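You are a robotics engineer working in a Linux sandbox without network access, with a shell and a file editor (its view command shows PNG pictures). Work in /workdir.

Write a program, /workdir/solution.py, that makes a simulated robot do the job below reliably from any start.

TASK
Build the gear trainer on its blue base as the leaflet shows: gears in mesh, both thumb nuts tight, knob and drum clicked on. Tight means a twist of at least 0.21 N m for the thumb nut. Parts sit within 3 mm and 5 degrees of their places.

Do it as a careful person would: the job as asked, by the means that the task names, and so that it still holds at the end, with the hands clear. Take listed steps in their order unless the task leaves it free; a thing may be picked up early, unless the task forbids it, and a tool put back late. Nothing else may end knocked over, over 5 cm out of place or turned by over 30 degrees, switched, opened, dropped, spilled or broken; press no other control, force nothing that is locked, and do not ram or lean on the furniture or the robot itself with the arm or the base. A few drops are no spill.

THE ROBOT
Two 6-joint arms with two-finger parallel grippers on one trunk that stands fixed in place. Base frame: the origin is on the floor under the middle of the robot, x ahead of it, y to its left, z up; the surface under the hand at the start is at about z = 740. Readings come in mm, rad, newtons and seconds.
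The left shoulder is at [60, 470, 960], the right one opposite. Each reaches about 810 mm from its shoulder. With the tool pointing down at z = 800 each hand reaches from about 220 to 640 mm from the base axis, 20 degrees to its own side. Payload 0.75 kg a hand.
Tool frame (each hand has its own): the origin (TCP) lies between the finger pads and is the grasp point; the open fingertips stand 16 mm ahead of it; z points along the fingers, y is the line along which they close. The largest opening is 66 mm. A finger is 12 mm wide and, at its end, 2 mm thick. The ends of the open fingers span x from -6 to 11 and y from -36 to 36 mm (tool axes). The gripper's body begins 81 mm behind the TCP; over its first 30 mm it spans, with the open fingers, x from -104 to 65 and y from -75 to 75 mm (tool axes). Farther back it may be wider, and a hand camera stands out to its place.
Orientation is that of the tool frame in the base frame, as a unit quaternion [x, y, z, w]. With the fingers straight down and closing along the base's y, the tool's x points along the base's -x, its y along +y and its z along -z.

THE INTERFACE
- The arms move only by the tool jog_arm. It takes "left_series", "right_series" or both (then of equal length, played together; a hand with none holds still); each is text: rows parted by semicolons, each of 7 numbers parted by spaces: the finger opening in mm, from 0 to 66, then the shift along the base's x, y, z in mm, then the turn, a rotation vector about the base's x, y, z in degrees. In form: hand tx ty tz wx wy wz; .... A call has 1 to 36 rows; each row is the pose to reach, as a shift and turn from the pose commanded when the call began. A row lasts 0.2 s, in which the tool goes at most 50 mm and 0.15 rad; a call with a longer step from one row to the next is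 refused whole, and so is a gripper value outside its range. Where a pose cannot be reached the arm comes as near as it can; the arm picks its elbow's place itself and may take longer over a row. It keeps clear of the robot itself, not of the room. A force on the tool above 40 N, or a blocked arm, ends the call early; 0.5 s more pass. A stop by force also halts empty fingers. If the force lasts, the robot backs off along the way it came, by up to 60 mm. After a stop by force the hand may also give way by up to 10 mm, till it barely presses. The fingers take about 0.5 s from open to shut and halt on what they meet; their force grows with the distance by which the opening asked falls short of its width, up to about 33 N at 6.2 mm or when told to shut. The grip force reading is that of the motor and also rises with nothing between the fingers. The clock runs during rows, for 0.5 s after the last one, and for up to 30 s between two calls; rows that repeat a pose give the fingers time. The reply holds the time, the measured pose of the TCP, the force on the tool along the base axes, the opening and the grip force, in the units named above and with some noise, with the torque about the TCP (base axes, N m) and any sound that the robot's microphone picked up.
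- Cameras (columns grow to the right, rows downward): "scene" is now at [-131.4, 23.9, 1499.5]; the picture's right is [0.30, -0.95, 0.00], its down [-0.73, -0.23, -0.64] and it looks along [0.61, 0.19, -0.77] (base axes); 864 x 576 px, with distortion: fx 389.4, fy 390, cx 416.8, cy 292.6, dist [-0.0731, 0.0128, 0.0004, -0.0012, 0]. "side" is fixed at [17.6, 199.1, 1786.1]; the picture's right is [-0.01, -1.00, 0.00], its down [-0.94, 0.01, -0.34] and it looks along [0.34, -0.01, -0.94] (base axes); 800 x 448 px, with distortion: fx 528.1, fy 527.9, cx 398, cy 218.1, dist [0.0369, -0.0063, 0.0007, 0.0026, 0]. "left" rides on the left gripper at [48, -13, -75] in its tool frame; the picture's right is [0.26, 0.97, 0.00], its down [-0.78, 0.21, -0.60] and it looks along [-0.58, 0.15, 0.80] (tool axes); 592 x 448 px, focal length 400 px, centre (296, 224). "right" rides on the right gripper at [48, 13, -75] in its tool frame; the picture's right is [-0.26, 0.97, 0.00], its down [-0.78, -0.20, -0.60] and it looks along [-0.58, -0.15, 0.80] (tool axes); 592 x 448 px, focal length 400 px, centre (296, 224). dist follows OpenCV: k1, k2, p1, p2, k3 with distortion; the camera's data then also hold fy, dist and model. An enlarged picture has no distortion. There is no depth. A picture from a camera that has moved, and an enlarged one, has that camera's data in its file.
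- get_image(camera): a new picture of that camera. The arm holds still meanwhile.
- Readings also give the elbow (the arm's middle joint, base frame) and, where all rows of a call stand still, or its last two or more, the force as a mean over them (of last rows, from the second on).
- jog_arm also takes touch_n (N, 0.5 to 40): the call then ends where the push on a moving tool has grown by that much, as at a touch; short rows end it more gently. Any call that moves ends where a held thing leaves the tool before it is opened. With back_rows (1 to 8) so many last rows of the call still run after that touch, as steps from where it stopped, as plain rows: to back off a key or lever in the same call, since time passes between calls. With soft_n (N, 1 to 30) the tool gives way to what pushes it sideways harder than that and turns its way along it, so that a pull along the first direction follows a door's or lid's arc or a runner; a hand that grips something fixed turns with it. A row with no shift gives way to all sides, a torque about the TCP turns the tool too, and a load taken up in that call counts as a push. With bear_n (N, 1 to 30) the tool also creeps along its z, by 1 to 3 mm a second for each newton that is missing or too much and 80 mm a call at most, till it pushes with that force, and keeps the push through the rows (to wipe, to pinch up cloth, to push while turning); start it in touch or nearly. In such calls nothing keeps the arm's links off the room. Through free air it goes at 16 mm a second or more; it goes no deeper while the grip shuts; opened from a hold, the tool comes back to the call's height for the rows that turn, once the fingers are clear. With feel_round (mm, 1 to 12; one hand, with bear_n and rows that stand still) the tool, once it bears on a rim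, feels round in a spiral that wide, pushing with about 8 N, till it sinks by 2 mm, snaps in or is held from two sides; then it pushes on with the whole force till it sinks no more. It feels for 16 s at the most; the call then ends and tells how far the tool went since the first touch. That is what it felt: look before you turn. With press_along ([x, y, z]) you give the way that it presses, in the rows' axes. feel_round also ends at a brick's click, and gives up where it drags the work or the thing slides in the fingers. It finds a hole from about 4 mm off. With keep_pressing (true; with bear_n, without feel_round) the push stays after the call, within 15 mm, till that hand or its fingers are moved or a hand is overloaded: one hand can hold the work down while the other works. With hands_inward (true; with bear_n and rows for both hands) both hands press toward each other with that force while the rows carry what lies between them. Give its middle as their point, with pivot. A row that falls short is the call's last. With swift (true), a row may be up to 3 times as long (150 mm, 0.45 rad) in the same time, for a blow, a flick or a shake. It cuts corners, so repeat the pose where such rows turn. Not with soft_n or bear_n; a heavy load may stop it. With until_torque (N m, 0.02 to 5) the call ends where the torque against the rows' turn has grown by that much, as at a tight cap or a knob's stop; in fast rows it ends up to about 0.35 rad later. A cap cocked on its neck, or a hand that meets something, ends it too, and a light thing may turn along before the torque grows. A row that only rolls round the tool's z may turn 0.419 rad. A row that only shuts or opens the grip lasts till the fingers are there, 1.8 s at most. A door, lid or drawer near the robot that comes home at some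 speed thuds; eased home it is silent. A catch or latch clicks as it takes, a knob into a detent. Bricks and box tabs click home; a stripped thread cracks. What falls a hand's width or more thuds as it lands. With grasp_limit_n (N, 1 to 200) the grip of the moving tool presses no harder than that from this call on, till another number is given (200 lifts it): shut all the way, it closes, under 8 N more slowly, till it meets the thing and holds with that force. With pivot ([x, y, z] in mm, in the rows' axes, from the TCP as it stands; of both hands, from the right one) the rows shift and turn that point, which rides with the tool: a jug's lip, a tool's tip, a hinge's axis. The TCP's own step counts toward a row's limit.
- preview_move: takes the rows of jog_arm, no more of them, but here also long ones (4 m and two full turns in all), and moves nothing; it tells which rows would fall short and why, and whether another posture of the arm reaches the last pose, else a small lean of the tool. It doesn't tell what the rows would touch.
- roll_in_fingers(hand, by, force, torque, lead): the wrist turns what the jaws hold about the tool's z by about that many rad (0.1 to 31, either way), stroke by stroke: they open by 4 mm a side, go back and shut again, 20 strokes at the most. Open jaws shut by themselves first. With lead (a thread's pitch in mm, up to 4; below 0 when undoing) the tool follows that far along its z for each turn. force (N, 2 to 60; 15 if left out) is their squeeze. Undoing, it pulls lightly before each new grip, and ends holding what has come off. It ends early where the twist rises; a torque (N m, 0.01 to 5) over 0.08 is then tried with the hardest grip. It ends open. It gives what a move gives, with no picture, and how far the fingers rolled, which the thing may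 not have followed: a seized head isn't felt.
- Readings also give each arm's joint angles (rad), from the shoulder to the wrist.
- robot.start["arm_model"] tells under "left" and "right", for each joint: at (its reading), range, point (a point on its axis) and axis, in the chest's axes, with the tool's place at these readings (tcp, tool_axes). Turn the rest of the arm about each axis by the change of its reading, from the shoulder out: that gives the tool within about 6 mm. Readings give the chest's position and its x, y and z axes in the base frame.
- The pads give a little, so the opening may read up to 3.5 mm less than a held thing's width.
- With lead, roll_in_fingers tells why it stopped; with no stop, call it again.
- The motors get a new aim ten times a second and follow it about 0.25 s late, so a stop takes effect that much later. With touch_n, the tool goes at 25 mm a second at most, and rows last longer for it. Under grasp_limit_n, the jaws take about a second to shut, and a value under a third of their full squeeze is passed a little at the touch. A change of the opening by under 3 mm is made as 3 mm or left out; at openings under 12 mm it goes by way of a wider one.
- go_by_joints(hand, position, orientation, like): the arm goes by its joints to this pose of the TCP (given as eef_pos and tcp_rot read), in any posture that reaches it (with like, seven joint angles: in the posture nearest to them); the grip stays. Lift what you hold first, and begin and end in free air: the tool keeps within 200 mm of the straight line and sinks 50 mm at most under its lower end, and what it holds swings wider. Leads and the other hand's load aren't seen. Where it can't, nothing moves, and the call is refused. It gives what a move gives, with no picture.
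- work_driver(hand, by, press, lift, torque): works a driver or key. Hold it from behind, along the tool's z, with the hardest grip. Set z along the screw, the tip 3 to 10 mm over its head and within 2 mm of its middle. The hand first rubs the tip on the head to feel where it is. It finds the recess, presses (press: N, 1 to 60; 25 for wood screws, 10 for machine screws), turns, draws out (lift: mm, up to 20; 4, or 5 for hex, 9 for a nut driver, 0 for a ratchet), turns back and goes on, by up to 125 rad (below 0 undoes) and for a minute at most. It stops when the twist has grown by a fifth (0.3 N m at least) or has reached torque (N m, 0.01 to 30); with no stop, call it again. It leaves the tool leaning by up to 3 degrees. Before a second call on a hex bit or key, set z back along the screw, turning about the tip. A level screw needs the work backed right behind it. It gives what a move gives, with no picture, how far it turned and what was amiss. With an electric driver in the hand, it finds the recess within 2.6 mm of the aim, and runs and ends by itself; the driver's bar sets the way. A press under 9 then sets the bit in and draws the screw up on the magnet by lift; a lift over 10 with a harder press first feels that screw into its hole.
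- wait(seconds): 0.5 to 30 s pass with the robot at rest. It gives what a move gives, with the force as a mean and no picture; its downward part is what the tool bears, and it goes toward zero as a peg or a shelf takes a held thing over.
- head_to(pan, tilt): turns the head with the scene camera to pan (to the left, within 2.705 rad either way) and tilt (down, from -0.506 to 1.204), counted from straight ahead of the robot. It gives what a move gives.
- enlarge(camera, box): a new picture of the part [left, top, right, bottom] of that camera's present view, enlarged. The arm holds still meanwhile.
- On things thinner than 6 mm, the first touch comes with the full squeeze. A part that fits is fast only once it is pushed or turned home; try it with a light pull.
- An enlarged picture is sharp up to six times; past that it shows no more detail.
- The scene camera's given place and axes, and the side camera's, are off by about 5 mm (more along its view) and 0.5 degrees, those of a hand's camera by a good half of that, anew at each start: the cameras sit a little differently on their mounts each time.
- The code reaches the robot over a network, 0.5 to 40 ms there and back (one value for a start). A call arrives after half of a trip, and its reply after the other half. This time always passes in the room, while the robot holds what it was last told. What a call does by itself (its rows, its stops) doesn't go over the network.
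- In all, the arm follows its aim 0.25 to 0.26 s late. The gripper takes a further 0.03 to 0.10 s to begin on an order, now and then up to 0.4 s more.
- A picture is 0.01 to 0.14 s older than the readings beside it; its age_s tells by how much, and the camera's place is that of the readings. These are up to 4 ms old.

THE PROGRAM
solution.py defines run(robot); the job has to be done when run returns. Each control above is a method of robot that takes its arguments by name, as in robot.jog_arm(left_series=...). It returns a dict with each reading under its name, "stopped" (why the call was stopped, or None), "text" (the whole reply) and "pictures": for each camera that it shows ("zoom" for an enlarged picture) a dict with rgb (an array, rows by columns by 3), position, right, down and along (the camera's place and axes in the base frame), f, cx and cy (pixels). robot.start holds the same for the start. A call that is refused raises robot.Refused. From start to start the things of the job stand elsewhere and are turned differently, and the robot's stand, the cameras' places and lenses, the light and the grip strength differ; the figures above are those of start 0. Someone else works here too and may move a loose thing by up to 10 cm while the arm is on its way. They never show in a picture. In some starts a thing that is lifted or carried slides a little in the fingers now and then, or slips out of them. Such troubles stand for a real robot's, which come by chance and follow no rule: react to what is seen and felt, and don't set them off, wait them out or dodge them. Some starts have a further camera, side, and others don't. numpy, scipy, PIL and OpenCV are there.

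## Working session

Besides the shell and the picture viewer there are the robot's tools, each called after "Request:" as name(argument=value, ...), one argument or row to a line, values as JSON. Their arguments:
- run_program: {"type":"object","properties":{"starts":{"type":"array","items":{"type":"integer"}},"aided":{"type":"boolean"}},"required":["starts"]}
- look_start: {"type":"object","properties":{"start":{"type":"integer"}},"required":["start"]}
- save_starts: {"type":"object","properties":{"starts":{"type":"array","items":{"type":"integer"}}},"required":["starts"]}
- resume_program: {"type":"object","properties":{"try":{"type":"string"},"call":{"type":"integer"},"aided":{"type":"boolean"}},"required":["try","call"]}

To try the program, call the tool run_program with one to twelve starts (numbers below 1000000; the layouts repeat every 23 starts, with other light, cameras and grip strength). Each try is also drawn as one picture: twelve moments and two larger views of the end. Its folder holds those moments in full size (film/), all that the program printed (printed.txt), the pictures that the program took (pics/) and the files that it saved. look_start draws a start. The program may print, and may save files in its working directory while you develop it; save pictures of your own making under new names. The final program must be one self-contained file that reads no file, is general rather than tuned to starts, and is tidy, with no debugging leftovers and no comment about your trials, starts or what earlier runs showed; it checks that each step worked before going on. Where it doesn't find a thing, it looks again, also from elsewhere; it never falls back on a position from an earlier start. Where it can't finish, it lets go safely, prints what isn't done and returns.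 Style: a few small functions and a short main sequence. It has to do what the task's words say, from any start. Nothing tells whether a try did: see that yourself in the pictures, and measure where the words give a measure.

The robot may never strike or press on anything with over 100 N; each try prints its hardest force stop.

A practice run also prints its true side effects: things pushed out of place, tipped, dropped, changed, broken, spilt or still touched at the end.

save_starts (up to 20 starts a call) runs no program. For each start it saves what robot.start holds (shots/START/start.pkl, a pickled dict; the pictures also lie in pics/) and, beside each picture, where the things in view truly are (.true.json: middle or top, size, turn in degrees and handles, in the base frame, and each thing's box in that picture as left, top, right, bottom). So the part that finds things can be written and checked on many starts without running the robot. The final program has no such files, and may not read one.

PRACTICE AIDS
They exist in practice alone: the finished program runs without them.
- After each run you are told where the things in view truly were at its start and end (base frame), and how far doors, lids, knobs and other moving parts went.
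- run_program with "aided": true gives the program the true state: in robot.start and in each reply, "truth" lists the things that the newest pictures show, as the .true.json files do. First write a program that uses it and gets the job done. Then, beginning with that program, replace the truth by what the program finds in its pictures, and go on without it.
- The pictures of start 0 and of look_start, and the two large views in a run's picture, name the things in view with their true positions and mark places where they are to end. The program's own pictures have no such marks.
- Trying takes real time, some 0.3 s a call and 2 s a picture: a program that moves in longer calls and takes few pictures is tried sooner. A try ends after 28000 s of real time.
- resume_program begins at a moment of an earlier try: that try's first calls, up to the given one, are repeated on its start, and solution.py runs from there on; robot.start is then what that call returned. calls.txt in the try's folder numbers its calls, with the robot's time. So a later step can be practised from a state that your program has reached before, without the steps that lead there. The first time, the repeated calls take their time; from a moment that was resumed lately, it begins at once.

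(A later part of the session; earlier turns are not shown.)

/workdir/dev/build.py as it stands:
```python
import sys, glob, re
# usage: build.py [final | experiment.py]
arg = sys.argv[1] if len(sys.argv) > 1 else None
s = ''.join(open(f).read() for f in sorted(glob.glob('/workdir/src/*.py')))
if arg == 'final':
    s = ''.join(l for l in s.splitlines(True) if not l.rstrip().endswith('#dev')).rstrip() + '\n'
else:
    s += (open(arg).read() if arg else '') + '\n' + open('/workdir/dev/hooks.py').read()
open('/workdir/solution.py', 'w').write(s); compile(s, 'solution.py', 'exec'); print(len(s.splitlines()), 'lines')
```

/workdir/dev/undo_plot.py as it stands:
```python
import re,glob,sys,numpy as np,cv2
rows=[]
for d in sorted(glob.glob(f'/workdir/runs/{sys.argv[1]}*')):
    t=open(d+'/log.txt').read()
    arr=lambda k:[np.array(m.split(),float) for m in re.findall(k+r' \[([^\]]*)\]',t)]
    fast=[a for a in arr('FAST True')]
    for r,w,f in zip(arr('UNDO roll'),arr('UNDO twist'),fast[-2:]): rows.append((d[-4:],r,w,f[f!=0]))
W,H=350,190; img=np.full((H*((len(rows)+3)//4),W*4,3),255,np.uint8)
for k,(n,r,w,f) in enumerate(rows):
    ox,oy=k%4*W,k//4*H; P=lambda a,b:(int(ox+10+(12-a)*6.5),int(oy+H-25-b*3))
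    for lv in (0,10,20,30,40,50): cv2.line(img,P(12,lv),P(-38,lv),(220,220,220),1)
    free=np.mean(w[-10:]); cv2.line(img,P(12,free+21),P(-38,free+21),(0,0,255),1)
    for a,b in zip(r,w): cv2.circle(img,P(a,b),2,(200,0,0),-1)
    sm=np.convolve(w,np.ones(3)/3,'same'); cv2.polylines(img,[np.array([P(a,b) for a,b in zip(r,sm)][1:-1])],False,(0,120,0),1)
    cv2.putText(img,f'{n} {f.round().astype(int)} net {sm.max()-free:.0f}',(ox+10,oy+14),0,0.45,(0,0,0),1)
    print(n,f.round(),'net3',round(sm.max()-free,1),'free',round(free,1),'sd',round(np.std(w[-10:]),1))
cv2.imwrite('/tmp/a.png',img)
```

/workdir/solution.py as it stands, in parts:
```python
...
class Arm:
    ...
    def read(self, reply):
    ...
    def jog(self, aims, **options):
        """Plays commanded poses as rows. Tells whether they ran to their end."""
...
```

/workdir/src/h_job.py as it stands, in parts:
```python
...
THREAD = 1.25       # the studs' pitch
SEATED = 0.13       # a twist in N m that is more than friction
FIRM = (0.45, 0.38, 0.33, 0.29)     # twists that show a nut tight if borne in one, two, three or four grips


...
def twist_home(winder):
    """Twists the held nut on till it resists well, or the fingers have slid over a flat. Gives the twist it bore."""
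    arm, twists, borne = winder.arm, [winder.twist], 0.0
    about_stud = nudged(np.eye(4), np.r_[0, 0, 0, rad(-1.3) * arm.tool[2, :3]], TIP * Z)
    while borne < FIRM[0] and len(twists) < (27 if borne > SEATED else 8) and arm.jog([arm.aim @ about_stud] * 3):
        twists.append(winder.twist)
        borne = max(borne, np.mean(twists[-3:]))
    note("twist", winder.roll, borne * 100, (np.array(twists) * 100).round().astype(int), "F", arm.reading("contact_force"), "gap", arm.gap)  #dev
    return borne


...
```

Request:
run_program(
  starts=[1007,1030,1002,1003,1005,1006,1004,1009],
  aided=true,
)

```text
start 1007: the program ran to its end; ended at 1181 s after 599 calls; force stops 0; side effects: none; picture: runs/055_start1007/film.png
truly, at the start (base frame, mm): brass bush middle [441.0, 46.0, 748.0], turned 123.0 degrees; brass bush middle [474.0, 145.0, 748.0], turned 176.0 degrees; brass bush middle [374.0, 147.0, 748.0], turned 155.0 degrees; brass bush middle [328.0, -132.0, 748.0], turned 52.0 degrees; brass bush middle [446.0, 232.0, 748.0], turned -14.0 degrees; brass bush middle [338.0, -238.0, 748.0], turned -168.0 degrees; red gear shaft middle [620.0, -48.0, 782.0], turned 70.0 degrees; white gear shaft middle [706.0, 97.0, 772.0], turned 140.0 degrees; green gear shaft middle [529.0, 244.0, 782.0], turned -177.0 degrees; bearing bridge middle [424.0, -138.0, 745.0], turned 92.0 degrees; spacer pillar middle [545.0, -351.0, 762.0], turned 3.0 degrees; spacer pillar middle [593.0, -427.0, 762.0], turned -130.0 degrees; thumb nut middle [615.0, -302.0, 747.0], turned 88.0 degrees; thumb nut middle [386.0, -442.0, 747.0], turned -111.0 degrees; hand knob middle [345.0, -334.0, 748.0], turned -135.0 degrees; output drum middle [472.0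, -368.0, 748.0], turned 116.0 degrees
truly, at the end (base frame, mm): brass bush middle [441.0, 46.0, 748.0], turned 123.0 degrees; brass bush middle [474.0, 145.0, 748.0], turned 176.0 degrees; brass bush middle [374.0, 147.0, 748.0], turned 155.0 degrees; brass bush middle [328.0, -132.0, 748.0], turned 52.0 degrees; brass bush middle [446.0, 232.0, 748.0], turned -14.0 degrees; brass bush middle [338.0, -238.0, 748.0], turned -168.0 degrees; red gear shaft middle [620.0, -48.0, 782.0], turned 70.0 degrees; white gear shaft middle [706.0, 97.0, 772.0], turned 140.0 degrees; green gear shaft middle [529.0, 244.0, 782.0], turned -177.0 degrees; bearing bridge middle [547.0, -141.0, 806.0], turned -90.0 degrees; spacer pillar middle [547.0, -36.0, 780.0], turned -47.0 degrees; spacer pillar middle [547.0, -244.0, 780.0], turned -107.0 degrees; thumb nut middle [547.0, -244.0, 818.0], turned 135.0 degrees; thumb nut middle [547.0, -36.0, 818.0], turned 141.0 degrees; hand knob middle [345.0, -334.0, 748.0], turned -135.0 degrees; output drum middle [472.0, -368.0, 748.0], turned 116.0 degrees

start 1030: the program ran to its end; ended at 1293 s after 641 calls; force stops 0; side effects: none; picture: runs/055_start1030/film.png
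truly, at the start (base frame, mm): brass bush middle [441.0, 46.0, 748.0], turned 123.0 degrees; brass bush middle [474.0, 145.0, 748.0], turned 176.0 degrees; brass bush middle [374.0, 147.0, 748.0], turned 155.0 degrees; brass bush middle [328.0, -132.0, 748.0], turned 52.0 degrees; brass bush middle [446.0, 232.0, 748.0], turned -14.0 degrees; brass bush middle [338.0, -238.0, 748.0], turned -168.0 degrees; red gear shaft middle [620.0, -48.0, 782.0], turned 70.0 degrees; white gear shaft middle [706.0, 97.0, 772.0], turned 140.0 degrees; green gear shaft middle [529.0, 244.0, 782.0], turned -177.0 degrees; bearing bridge middle [424.0, -138.0, 745.0], turned 92.0 degrees; spacer pillar middle [545.0, -351.0, 762.0], turned 3.0 degrees; spacer pillar middle [593.0, -427.0, 762.0], turned -130.0 degrees; thumb nut middle [615.0, -302.0, 747.0], turned 88.0 degrees; thumb nut middle [386.0, -442.0, 747.0], turned -111.0 degrees; hand knob middle [345.0, -334.0, 748.0], turned -135.0 degrees; output drum middle [472.0, -368.0, 748.0], turned 116.0 degrees
truly, at the end (base frame, mm): brass bush middle [441.0, 46.0, 748.0], turned 123.0 degrees; brass bush middle [474.0, 145.0, 748.0], turned 176.0 degrees; brass bush middle [374.0, 147.0, 748.0], turned 155.0 degrees; brass bush middle [328.0, -132.0, 748.0], turned 52.0 degrees; brass bush middle [446.0, 232.0, 748.0], turned -14.0 degrees; brass bush middle [338.0, -238.0, 748.0], turned -168.0 degrees; red gear shaft middle [620.0, -48.0, 782.0], turned 70.0 degrees; white gear shaft middle [706.0, 97.0, 772.0], turned 140.0 degrees; green gear shaft middle [529.0, 244.0, 782.0], turned -177.0 degrees; bearing bridge middle [547.0, -140.0, 806.0], turned 90.0 degrees; spacer pillar middle [547.0, -37.0, 780.0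], turned -50.0 degrees; spacer pillar middle [547.0, -245.0, 780.0], turned -110.0 degrees; thumb nut middle [547.0, -244.0, 818.0], turned 135.0 degrees; thumb nut middle [547.0, -36.0, 818.0], turned 138.0 degrees; hand knob middle [345.0, -334.0, 748.0], turned -135.0 degrees; output drum middle [472.0, -368.0, 748.0], turned 116.0 degrees
Trying again: the bridge isn't where it was

start 1002: the program ran to its end; ended at 1136 s after 551 calls; force stops 0; side effects: none; picture: runs/055_start1002/film.png
truly, at the start (base frame, mm): brass bush middle [544.0, 179.0, 748.0], turned -20.0 degrees; brass bush middle [673.0, 108.0, 748.0], turned 7.0 degrees; brass bush middle [292.0, -24.0, 748.0], turned 37.0 degrees; brass bush middle [381.0, 91.0, 748.0], turned 147.0 degrees; brass bush middle [381.0, -6.0, 748.0], turned 135.0 degrees; brass bush middle [283.0, 167.0, 748.0], turned 13.0 degrees; red gear shaft middle [605.0, 33.0, 782.0], turned -9.0 degrees; white gear shaft middle [641.0, 194.0, 772.0], turned -135.0 degrees; green gear shaft middle [704.0, 343.0, 782.0], turned 135.0 degrees; bearing bridge middle [370.0, 266.0, 745.0], turned -84.0 degrees; spacer pillar middle [542.0, -298.0, 762.0], turned -146.0 degrees; spacer pillar middle [552.0, -147.0, 762.0], turned -83.0 degrees; thumb nut middle [645.0, -230.0, 747.0], turned -103.0 degrees; thumb nut middle [356.0, -75.0, 747.0], turned -154.0 degrees; hand knob middle [591.0, -43.0, 748.0], turned 69.0 degrees; output drum middle [453.0, -194.0, 748.0], turned 84.0 degrees
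truly, at the end (base frame, mm): brass bush middle [544.0, 179.0, 748.0], turned -20.0 degrees; brass bush middle [673.0, 108.0, 748.0], turned 7.0 degrees; brass bush middle [292.0, -24.0, 748.0], turned 37.0 degrees; brass bush middle [381.0, 91.0, 748.0], turned 147.0 degrees; brass bush middle [381.0, -6.0, 748.0], turned 135.0 degrees; brass bush middle [283.0, 167.0, 748.0], turned 13.0 degrees; red gear shaft middle [605.0, 33.0, 782.0], turned -9.0 degrees; white gear shaft middle [641.0, 194.0, 772.0], turned -135.0 degrees; green gear shaft middle [704.0, 343.0, 782.0], turned 135.0 degrees; bearing bridge middle [497.0, 10.0, 806.0], turned 90.0 degrees; spacer pillar middle [497.0, 114.0, 780.0], turned 172.0 degrees; spacer pillar middle [497.0, -94.0, 780.0], turned -74.0 degrees; thumb nut middle [497.0, -94.0, 818.0], turned -30.0 degrees; thumb nut middle [497.0, 114.0, 818.0], turned 161.0 degrees; hand knob middle [591.0, -43.0, 748.0], turned 69.0 degrees; output drum middle [453.0, -194.0, 748.0], turned 84.0 degrees
Trying again: the bridge slipped out of the fingers
Trying again: the thumb nut isn't where it was

start 1003: the program ran to its end; ended at 1167 s after 547 calls; force stops 0; side effects: none; picture: runs/055_start1003/film.png
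truly, at the start (base frame, mm): brass bush middle [712.0, 338.0, 748.0], turned 27.0 degrees; brass bush middle [373.0, 393.0, 748.0], turned 145.0 degrees; brass bush middle [339.0, 207.0, 748.0], turned -84.0 degrees; brass bush middle [330.0, 91.0, 748.0], turned 147.0 degrees; brass bush middle [555.0, 175.0, 748.0], turned 113.0 degrees; brass bush middle [573.0, 56.0, 748.0], turned -173.0 degrees; red gear shaft middle [423.0, 201.0, 782.0], turned 73.0 degrees; white gear shaft middle [373.0, 308.0, 776.0], turned -52.0 degrees; green gear shaft middle [644.0, 64.0, 782.0], turned 167.0 degrees; bearing bridge middle [332.0, -83.0, 745.0], turned -85.0 degrees; spacer pillar middle [457.0, -155.0, 762.0], turned 126.0 degrees; spacer pillar middle [274.0, -32.0, 762.0], turned -174.0 degrees; thumb nut middle [589.0, -57.0, 747.0], turned 16.0 degrees; thumb nut middle [524.0, -343.0, 747.0], turned 100.0 degrees; hand knob middle [513.0, -198.0, 748.0], turned 173.0 degrees; output drum middle [512.0, -287.0, 748.0], turned 76.0 degrees
truly, at the end (base frame, mm): brass bush middle [712.0, 338.0, 748.0], turned 27.0 degrees; brass bush middle [373.0, 393.0, 748.0], turned 145.0 degrees; brass bush middle [339.0, 207.0, 748.0], turned -84.0 degrees; brass bush middle [330.0, 91.0, 748.0], turned 147.0 degrees; brass bush middle [555.0, 175.0, 748.0], turned 113.0 degrees; brass bush middle [573.0, 56.0, 748.0], turned -173.0 degrees; red gear shaft middle [423.0, 201.0, 782.0], turned 73.0 degrees; white gear shaft middle [373.0, 308.0, 776.0], turned -52.0 degrees; green gear shaft middle [644.0, 64.0, 782.0], turned 167.0 degrees; bearing bridge middle [497.0, 10.0, 806.0], turned -90.0 degrees; spacer pillar middle [497.0, -94.0, 780.0], turned 131.0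 degrees; spacer pillar middle [497.0, 114.0, 780.0], turned -144.0 degrees; thumb nut middle [497.0, -94.0, 818.0], turned 112.0 degrees; thumb nut middle [497.0, 114.0, 818.0], turned 101.0 degrees; hand knob middle [513.0, -198.0, 748.0], turned 173.0 degrees; output drum middle [512.0, -287.0, 748.0], turned 76.0 degrees
Trying again: the bridge isn't where it was
Trying again: the bridge slipped out of the fingers

start 1005: the program ran to its end; ended at 922 s after 444 calls; force stops 0; side effects: none; picture: runs/055_start1005/film.png
truly, at the start (base frame, mm): brass bush middle [388.0, -14.0, 748.0], turned -49.0 degrees; brass bush middle [371.0, 186.0, 748.0], turned -105.0 degrees; brass bush middle [351.0, -76.0, 748.0], turned -18.0 degrees; brass bush middle [473.0, 195.0, 748.0], turned 133.0 degrees; brass bush middle [654.0, -206.0, 748.0], turned 42.0 degrees; brass bush middle [385.0, -152.0, 748.0], turned 19.0 degrees; red gear shaft middle [295.0, 195.0, 782.0], turned 16.0 degrees; white gear shaft middle [579.0, -6.0, 772.0], turned -42.0 degrees; green gear shaft middle [386.0, 96.0, 782.0], turned 68.0 degrees; bearing bridge middle [396.0, -315.0, 745.0], turned -62.0 degrees; spacer pillar middle [555.0, -228.0, 762.0], turned 156.0 degrees; spacer pillar middle [291.0, -361.0, 762.0], turned -35.0 degrees; thumb nut middle [641.0, -265.0, 747.0], turned -147.0 degrees; thumb nut middle [660.0, -508.0, 747.0], turned 1.0 degrees; hand knob middle [392.0, -579.0, 748.0], turned -34.0 degrees; output drum middle [592.0, -432.0, 748.0], turned -6.0 degrees
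truly, at the end (base frame, mm): brass bush middle [388.0, -14.0, 748.0], turned -49.0 degrees; brass bush middle [371.0, 186.0, 748.0], turned -105.0 degrees; brass bush middle [351.0, -76.0, 748.0], turned -18.0 degrees; brass bush middle [473.0, 195.0, 748.0], turned 133.0 degrees; brass bush middle [654.0, -206.0, 748.0], turned 42.0 degrees; brass bush middle [385.0, -152.0, 748.0], turned 19.0 degrees; red gear shaft middle [295.0, 195.0, 782.0], turned 16.0 degrees; white gear shaft middle [579.0, -6.0, 772.0], turned -42.0 degrees; green gear shaft middle [386.0, 96.0, 782.0], turned 68.0 degrees; bearing bridge middle [497.0, -190.0, 806.0], turned -90.0 degrees; spacer pillar middle [497.0, -86.0, 780.0], turned 176.0 degrees; spacer pillar middle [497.0, -294.0, 780.0], turned -40.0 degrees; thumb nut middle [497.0, -294.0, 818.0], turned -108.0 degrees; thumb nut middle [497.0, -86.0, 818.0], turned 62.0 degrees; hand knob middle [392.0, -579.0, 748.0], turned -34.0 degrees; output drum middle [592.0, -432.0, 748.0], turned -6.0 degrees

start 1006: the program ran to its end; ended at 1084 s after 520 calls; force stops 0; side effects: none; picture: runs/055_start1006/film.png
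truly, at the start (base frame, mm): brass bush middle [294.0, 184.0, 748.0], turned 53.0 degrees; brass bush middle [430.0, 285.0, 748.0], turned -169.0 degrees; brass bush middle [327.0, 316.0, 748.0], turned -138.0 degrees; brass bush middle [496.0, 187.0, 748.0], turned 137.0 degrees; brass bush middle [628.0, 195.0, 748.0], turned -147.0 degrees; brass bush middle [309.0, 60.0, 748.0], turned 34.0 degrees; red gear shaft middle [609.0, 44.0, 782.0], turned 53.0 degrees; white gear shaft middle [435.0, 395.0, 776.0], turned 146.0 degrees; green gear shaft middle [635.0, 351.0, 782.0], turned 85.0 degrees; bearing bridge middle [392.0, 89.0, 745.0], turned 83.0 degrees; spacer pillar middle [322.0, -234.0, 762.0], turned 63.0 degrees; spacer pillar middle [602.0, -318.0, 762.0], turned -24.0 degrees; thumb nut middle [431.0, -222.0, 747.0], turned -48.0 degrees; thumb nut middle [626.0, -39.0, 747.0], turned 81.0 degrees; hand knob middle [577.0, -161.0, 748.0], turned 99.0 degrees; output drum middle [354.0, -106.0, 748.0], turned -5.0 degrees
truly, at the end (base frame, mm): brass bush middle [294.0, 184.0, 748.0], turned 53.0 degrees; brass bush middle [430.0, 285.0, 748.0], turned -169.0 degrees; brass bush middle [327.0, 316.0, 748.0], turned -138.0 degrees; brass bush middle [496.0, 187.0, 748.0], turned 137.0 degrees; brass bush middle [628.0, 195.0, 748.0], turned -147.0 degrees; brass bush middle [309.0, 60.0, 748.0], turned 34.0 degrees; red gear shaft middle [609.0, 44.0, 782.0], turned 53.0 degrees; white gear shaft middle [435.0, 395.0, 776.0], turned 146.0 degrees; green gear shaft middle [635.0, 351.0, 782.0], turned 85.0 degrees; bearing bridge middle [497.0, 10.0, 806.0], turned -90.0 degrees; spacer pillar middle [497.0, 114.0, 780.0], turned -128.0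 degrees; spacer pillar middle [497.0, -94.0, 780.0], turned 1.0 degrees; thumb nut middle [497.0, 114.0, 818.0], turned -110.0 degrees; thumb nut middle [497.0, -94.0, 818.0], turned -150.0 degrees; hand knob middle [577.0, -161.0, 748.0], turned 99.0 degrees; output drum middle [354.0, -106.0, 748.0], turned -5.0 degrees

start 1004: the program ran to its end; ended at 1076 s after 542 calls; force stops 0; side effects: none; picture: runs/055_start1004/film.png
truly, at the start (base frame, mm): brass bush middle [256.0, 123.0, 748.0], turned 92.0 degrees; brass bush middle [213.0, 257.0, 748.0], turned -148.0 degrees; brass bush middle [252.0, 50.0, 748.0], turned -103.0 degrees; brass bush middle [273.0, 310.0, 748.0], turned -51.0 degrees; brass bush middle [208.0, -34.0, 748.0], turned -53.0 degrees; brass bush middle [556.0, 172.0, 748.0], turned -128.0 degrees; red gear shaft middle [530.0, 59.0, 782.0], turned 148.0 degrees; white gear shaft middle [406.0, 93.0, 776.0], turned -8.0 degrees; green gear shaft middle [494.0, -59.0, 770.0], turned -127.0 degrees; bearing bridge middle [316.0, -4.0, 745.0], turned -90.0 degrees; spacer pillar middle [240.0, -291.0, 762.0], turned 102.0 degrees; spacer pillar middle [571.0, -371.0, 762.0], turned 48.0 degrees; thumb nut middle [563.0, -143.0, 747.0], turned -11.0 degrees; thumb nut middle [234.0, -243.0, 747.0], turned -168.0 degrees; hand knob middle [536.0, -271.0, 748.0], turned -70.0 degrees; output drum middle [350.0, -344.0, 748.0], turned -42.0 degrees
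truly, at the end (base frame, mm): brass bush middle [256.0, 123.0, 748.0], turned 92.0 degrees; brass bush middle [213.0, 257.0, 748.0], turned -148.0 degrees; brass bush middle [252.0, 50.0, 748.0], turned -103.0 degrees; brass bush middle [273.0, 310.0, 748.0], turned -51.0 degrees; brass bush middle [208.0, -34.0, 748.0], turned -53.0 degrees; brass bush middle [556.0, 172.0, 748.0], turned -128.0 degrees; red gear shaft middle [530.0, 59.0, 782.0], turned 148.0 degrees; white gear shaft middle [406.0, 93.0, 776.0], turned -8.0 degrees; green gear shaft middle [494.0, -59.0, 770.0], turned -127.0 degrees; bearing bridge middle [397.0, -90.0, 806.0], turned -90.0 degrees; spacer pillar middle [397.0, -194.0, 780.0], turned 93.0 degrees; spacer pillar middle [397.0, 14.0, 780.0], turned 94.0 degrees; thumb nut middle [397.0, 14.0, 818.0], turned 28.0 degrees; thumb nut middle [397.0, -194.0, 818.0], turned -93.0 degrees; hand knob middle [536.0, -271.0, 748.0], turned -70.0 degrees; output drum middle [350.0, -344.0, 748.0], turned -42.0 degrees

start 1009: the program ran to its end; ended at 1012 s after 474 calls; force stops 0; side effects: none; picture: runs/055_start1009/film.png
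truly, at the start (base frame, mm): brass bush middle [555.0, 124.0, 748.0], turned -25.0 degrees; brass bush middle [437.0, 29.0, 748.0], turned -93.0 degrees; brass bush middle [412.0, 219.0, 748.0], turned -117.0 degrees; brass bush middle [313.0, 187.0, 748.0], turned 51.0 degrees; brass bush middle [417.0, -62.0, 748.0], turned -15.0 degrees; brass bush middle [561.0, -15.0, 748.0], turned -83.0 degrees; red gear shaft middle [401.0, 282.0, 782.0], turned 98.0 degrees; white gear shaft middle [574.0, 196.0, 772.0], turned -176.0 degrees; green gear shaft middle [352.0, 375.0, 782.0], turned 71.0 degrees; bearing bridge middle [352.0, -52.0, 745.0], turned -92.0 degrees; spacer pillar middle [535.0, -126.0, 762.0], turned -147.0 degrees; spacer pillar middle [449.0, -243.0, 762.0], turned -160.0 degrees; thumb nut middle [540.0, -182.0, 747.0], turned -131.0 degrees; thumb nut middle [415.0, -155.0, 747.0], turned -133.0 degrees; hand knob middle [405.0, -391.0, 748.0], turned 123.0 degrees; output drum middle [506.0, -302.0, 748.0], turned 33.0 degrees
truly, at the end (base frame, mm): brass bush middle [555.0, 124.0, 748.0], turned -25.0 degrees; brass bush middle [437.0, 29.0, 748.0], turned -93.0 degrees; brass bush middle [412.0, 219.0, 748.0], turned -117.0 degrees; brass bush middle [313.0, 187.0, 748.0], turned 51.0 degrees; brass bush middle [417.0, -62.0, 748.0], turned -15.0 degrees; brass bush middle [561.0, -15.0, 748.0], turned -83.0 degrees; red gear shaft middle [401.0, 282.0, 782.0], turned 98.0 degrees; white gear shaft middle [574.0, 196.0, 772.0], turned -176.0 degrees; green gear shaft middle [352.0, 375.0, 782.0], turned 71.0 degrees; bearing bridge middle [497.0, 10.0, 806.0], turned -90.0 degrees; spacer pillar middle [497.0, -94.0, 780.0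], turned -122.0 degrees; spacer pillar middle [497.0, 114.0, 780.0], turned 124.0 degrees; thumb nut middle [497.0, -94.0, 818.0], turned -90.0 degrees; thumb nut middle [497.0, 114.0, 818.0], turned 11.0 degrees; hand knob middle [405.0, -391.0, 748.0], turned 123.0 degrees; output drum middle [506.0, -302.0, 748.0], turned 33.0 degrees
```

```bash
cd /workdir
grep -h -i -E "crack|heard" runs/055*/log.txt | cut -c1-100 | sed 's/^c[0-9]* t[0-9]* //' | sort | uniq -c; python dev/undo_plot.py 055 > /dev/null; for d in runs/055*; do echo "== $d"; grep -h -E "^c[0-9]+ t[0-9]+ (twist|FAST)" $d/log.txt | sed 's/counted.*//; s/ F \[.*//; s/ 0\. / /g; s/  */ /g; s/^c[0-9]* t[0-9]* //' | awk '$1=="FAST" || $3>13' | cut -c1-130; done
```

```text
== runs/055_start1002
twist 173.42 37.83 [40 36 35 35 34 30 27 23 21 21 25 3 16 18 18 15 18 20 17 17 24]
twist 58.83 46.69 [-4 17 31 27 26 19 17 14 9 18 22 28 28 35 39 42 49 49]
FAST True [ 37.8 46.7] 
twist 167.37 45.91 [13 16 17 23 23 33 29 35 38 41 42 46 50]
FAST True [ 45.9] 
== runs/055_start1003
twist 163.12 49.13 [23 28 31 32 35 39 40 47 46 54]
FAST True [ 49.1] 
twist 173.76 45.78 [35 35 27 35 25 14 22 14 11 13 11 15 34 28 34 41 48 48]
FAST True [ 45.8] 
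== runs/055_start1004
twist 54.87 47.00 [-1 3 6 9 15 15 21 27 28 31 36 37 45 46 50]
FAST True [ 47.] 
twist 169.60 47.58 [25 30 29 32 34 35 37 37 39 42 40 40 47 46 50]
FAST True [ 47.6] 
== runs/055_start1005
twist 132.01 46.45 [37 38 49 52]
FAST True [ 46.5] 
twist 152.70 48.59 [44 53]
FAST True [ 48.6] 
== runs/055_start1006
twist 129.84 50.01 [50 51]
FAST True [ 50.] 
twist 152.93 46.98 [52 42]
FAST True [ 47.] 
== runs/055_start1007
twist 32.15 37.16 [ 2 10 13 21 8 14 9 4 8 22 22 25 29 32 31 41 32 39 31 37 32 28 31 23 17 21 16]
twist 0.22 33.24 [ 5 18 16 11 17 10 11 4 7 1 8 12 15 24 25 30 30 35 26 34 36 30 23 20 19 17 10]
twist 47.16 32.78 [-5 16 31 31 27 31 35 33 28 33 31 30 34 29 21 11 10 13 13 9 16 14 11 12 26 28 11]
twist 14.38 42.39 [-8 11 15 26 31 41 43 40 44 42 40 38 46 40 39 31 33 11 9 13 9 15 15 18 17 22 21]
FAST True [ 37.2 33.2 32.8 42.4] 
twist 154.42 45.92 [48 40 50]
FAST True [ 45.9] 
== runs/055_start1009
twist 164.97 46.59 [14 17 24 24 28 27 37 41 42 47 51]
FAST True [ 46.6] 
twist 171.88 38.80 [10 17 19 24 28 34 31 41 37 39 36 33 37 39 27 31 33 30]
twist 42.23 45.67 [ 0 14 38 50 49]
FAST True [ 38.8 45.7] 
== runs/055_start1030
twist -0.28 36.06 [ 8 19 19 13 12 13 9 8 5 0 7 9 16 21 27 27 37 35 36 29 23 32 27 25 19 16 23]
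twist 46.15 39.13 [ 5 20 33 39 45 33 30 30 31 32 29 27 30 23 21 15 18 17 5 8 16 13 13 21 16 28 37]
twist 14.57 34.22 [-5 6 17 29 31 30 33 34 35 31 33 35 28 21 30 20 17 12 12 2 8 12 -2 -8 12 14 14]
FAST True [ 36.1 39.1 34.2] 
twist 164.84 47.93 [15 13 19 20 23 26 29 34 46 48 50]
FAST True [ 47.9] 
```

View /tmp/a.png

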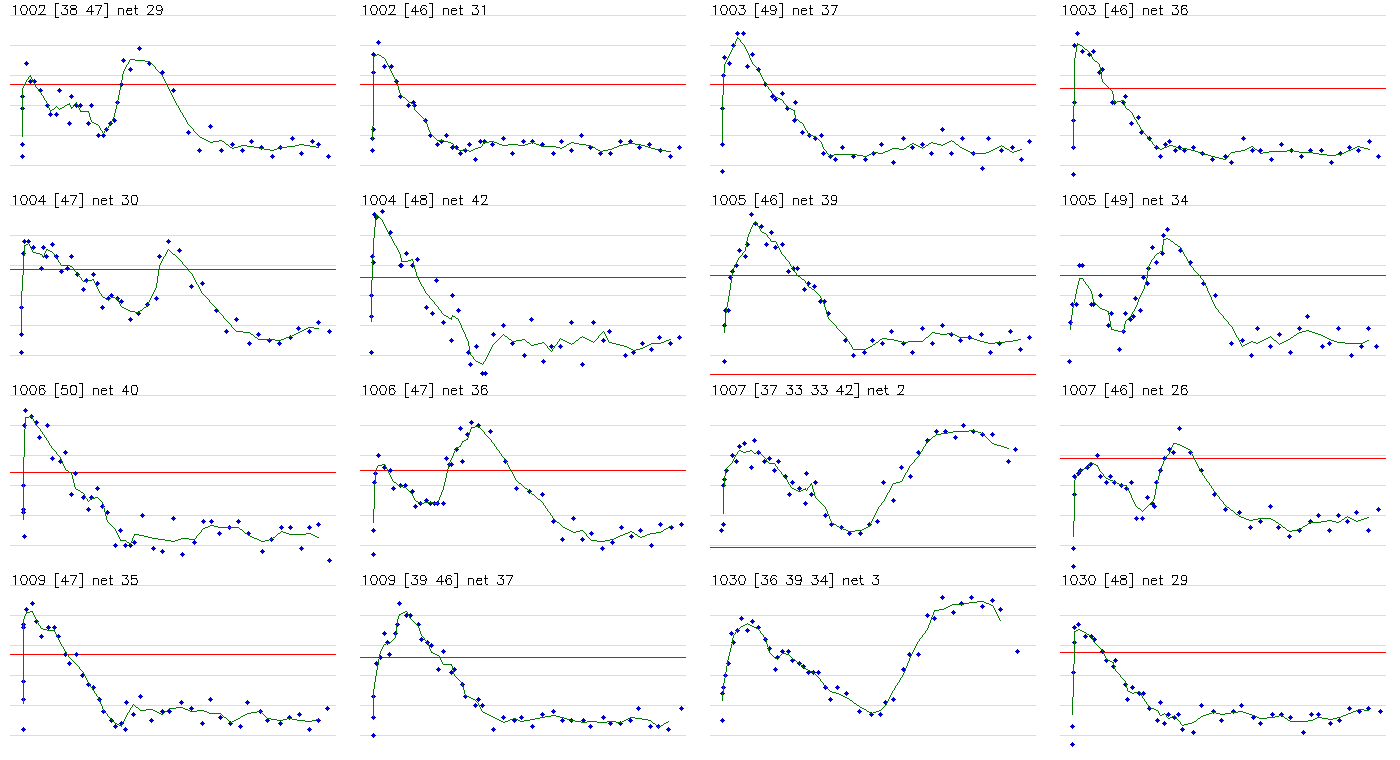

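```bash
cd /workdir && python - <<'E'
s=open('/workdir/src/h_job.py').read()
old='''    while borne < FIRM[0] and len(twists) < (27 if borne > SEATED else 8) and arm.jog([arm.aim @ about_stud] * 3):
        twists.append(winder.twist)
'''
new='''    while borne < FIRM[0] and len(twists) < (27 if borne > SEATED else 8) and winder.roll < winder.stroke + 13:
        if not arm.jog([arm.aim @ about_stud] * 3):
            break
        twists.append(winder.twist)
'''
assert old in s
s=s.replace(old,new)
old='''SEATED = 0.13       # a twist in N m that is more than friction
FIRM = (0.45, 0.38, 0.33, 0.29)     # twists that show a nut tight if borne in one, two, three or four grips
'''
new='''SEATED = 0.13       # a twist in N m that is more than friction
FIRM = (0.45, 0.38, 0.33, 0.29)     # twists, friction included, that show a nut tight if borne in 1, 2, 3 or 4 grips
'''
assert old in s
s=s.replace(old,new)
open('/workdir/src/h_job.py','w').write(s)
E
python dev/build.py final && cp solution.py old/final_056.py && rm -rf old/src_056 && cp -r src old/src_056 && awk 'length>120' solution.py | wc -l && grep -n -A16 "^def twist_home" solution.py
```

```text
1966 lines
0
1727:def twist_home(winder):
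1728-    """Twists the held nut on till it resists well, or the fingers have slid over a flat. Gives the twist it bore."""
1729-    arm, twists, borne = winder.arm, [winder.twist], 0.0
1730-    about_stud = nudged(np.eye(4), np.r_[0, 0, 0, rad(-1.3) * arm.tool[2, :3]], TIP * Z)
1731-    while borne < FIRM[0] and len(twists) < (27 if borne > SEATED else 8) and winder.roll < winder.stroke + 13:
1732-        if not arm.jog([arm.aim @ about_stud] * 3):
1733-            break
1734-        twists.append(winder.twist)
1735-        borne = max(borne, np.mean(twists[-3:]))
1736-    return borne
1737-
1738-
1739-def screw_on(winder, nut):
1740-    """Turns the held nut till the stroke is at its end or the nut resists. Gives the twist that it has borne."""
1741-    arm, home = winder.arm, winder.home
1742-    seated = (nut.frame - home)[2, 3] < 0.4
1743-    while arm.gap > 24 and (winder.feels_true or not seated):
```

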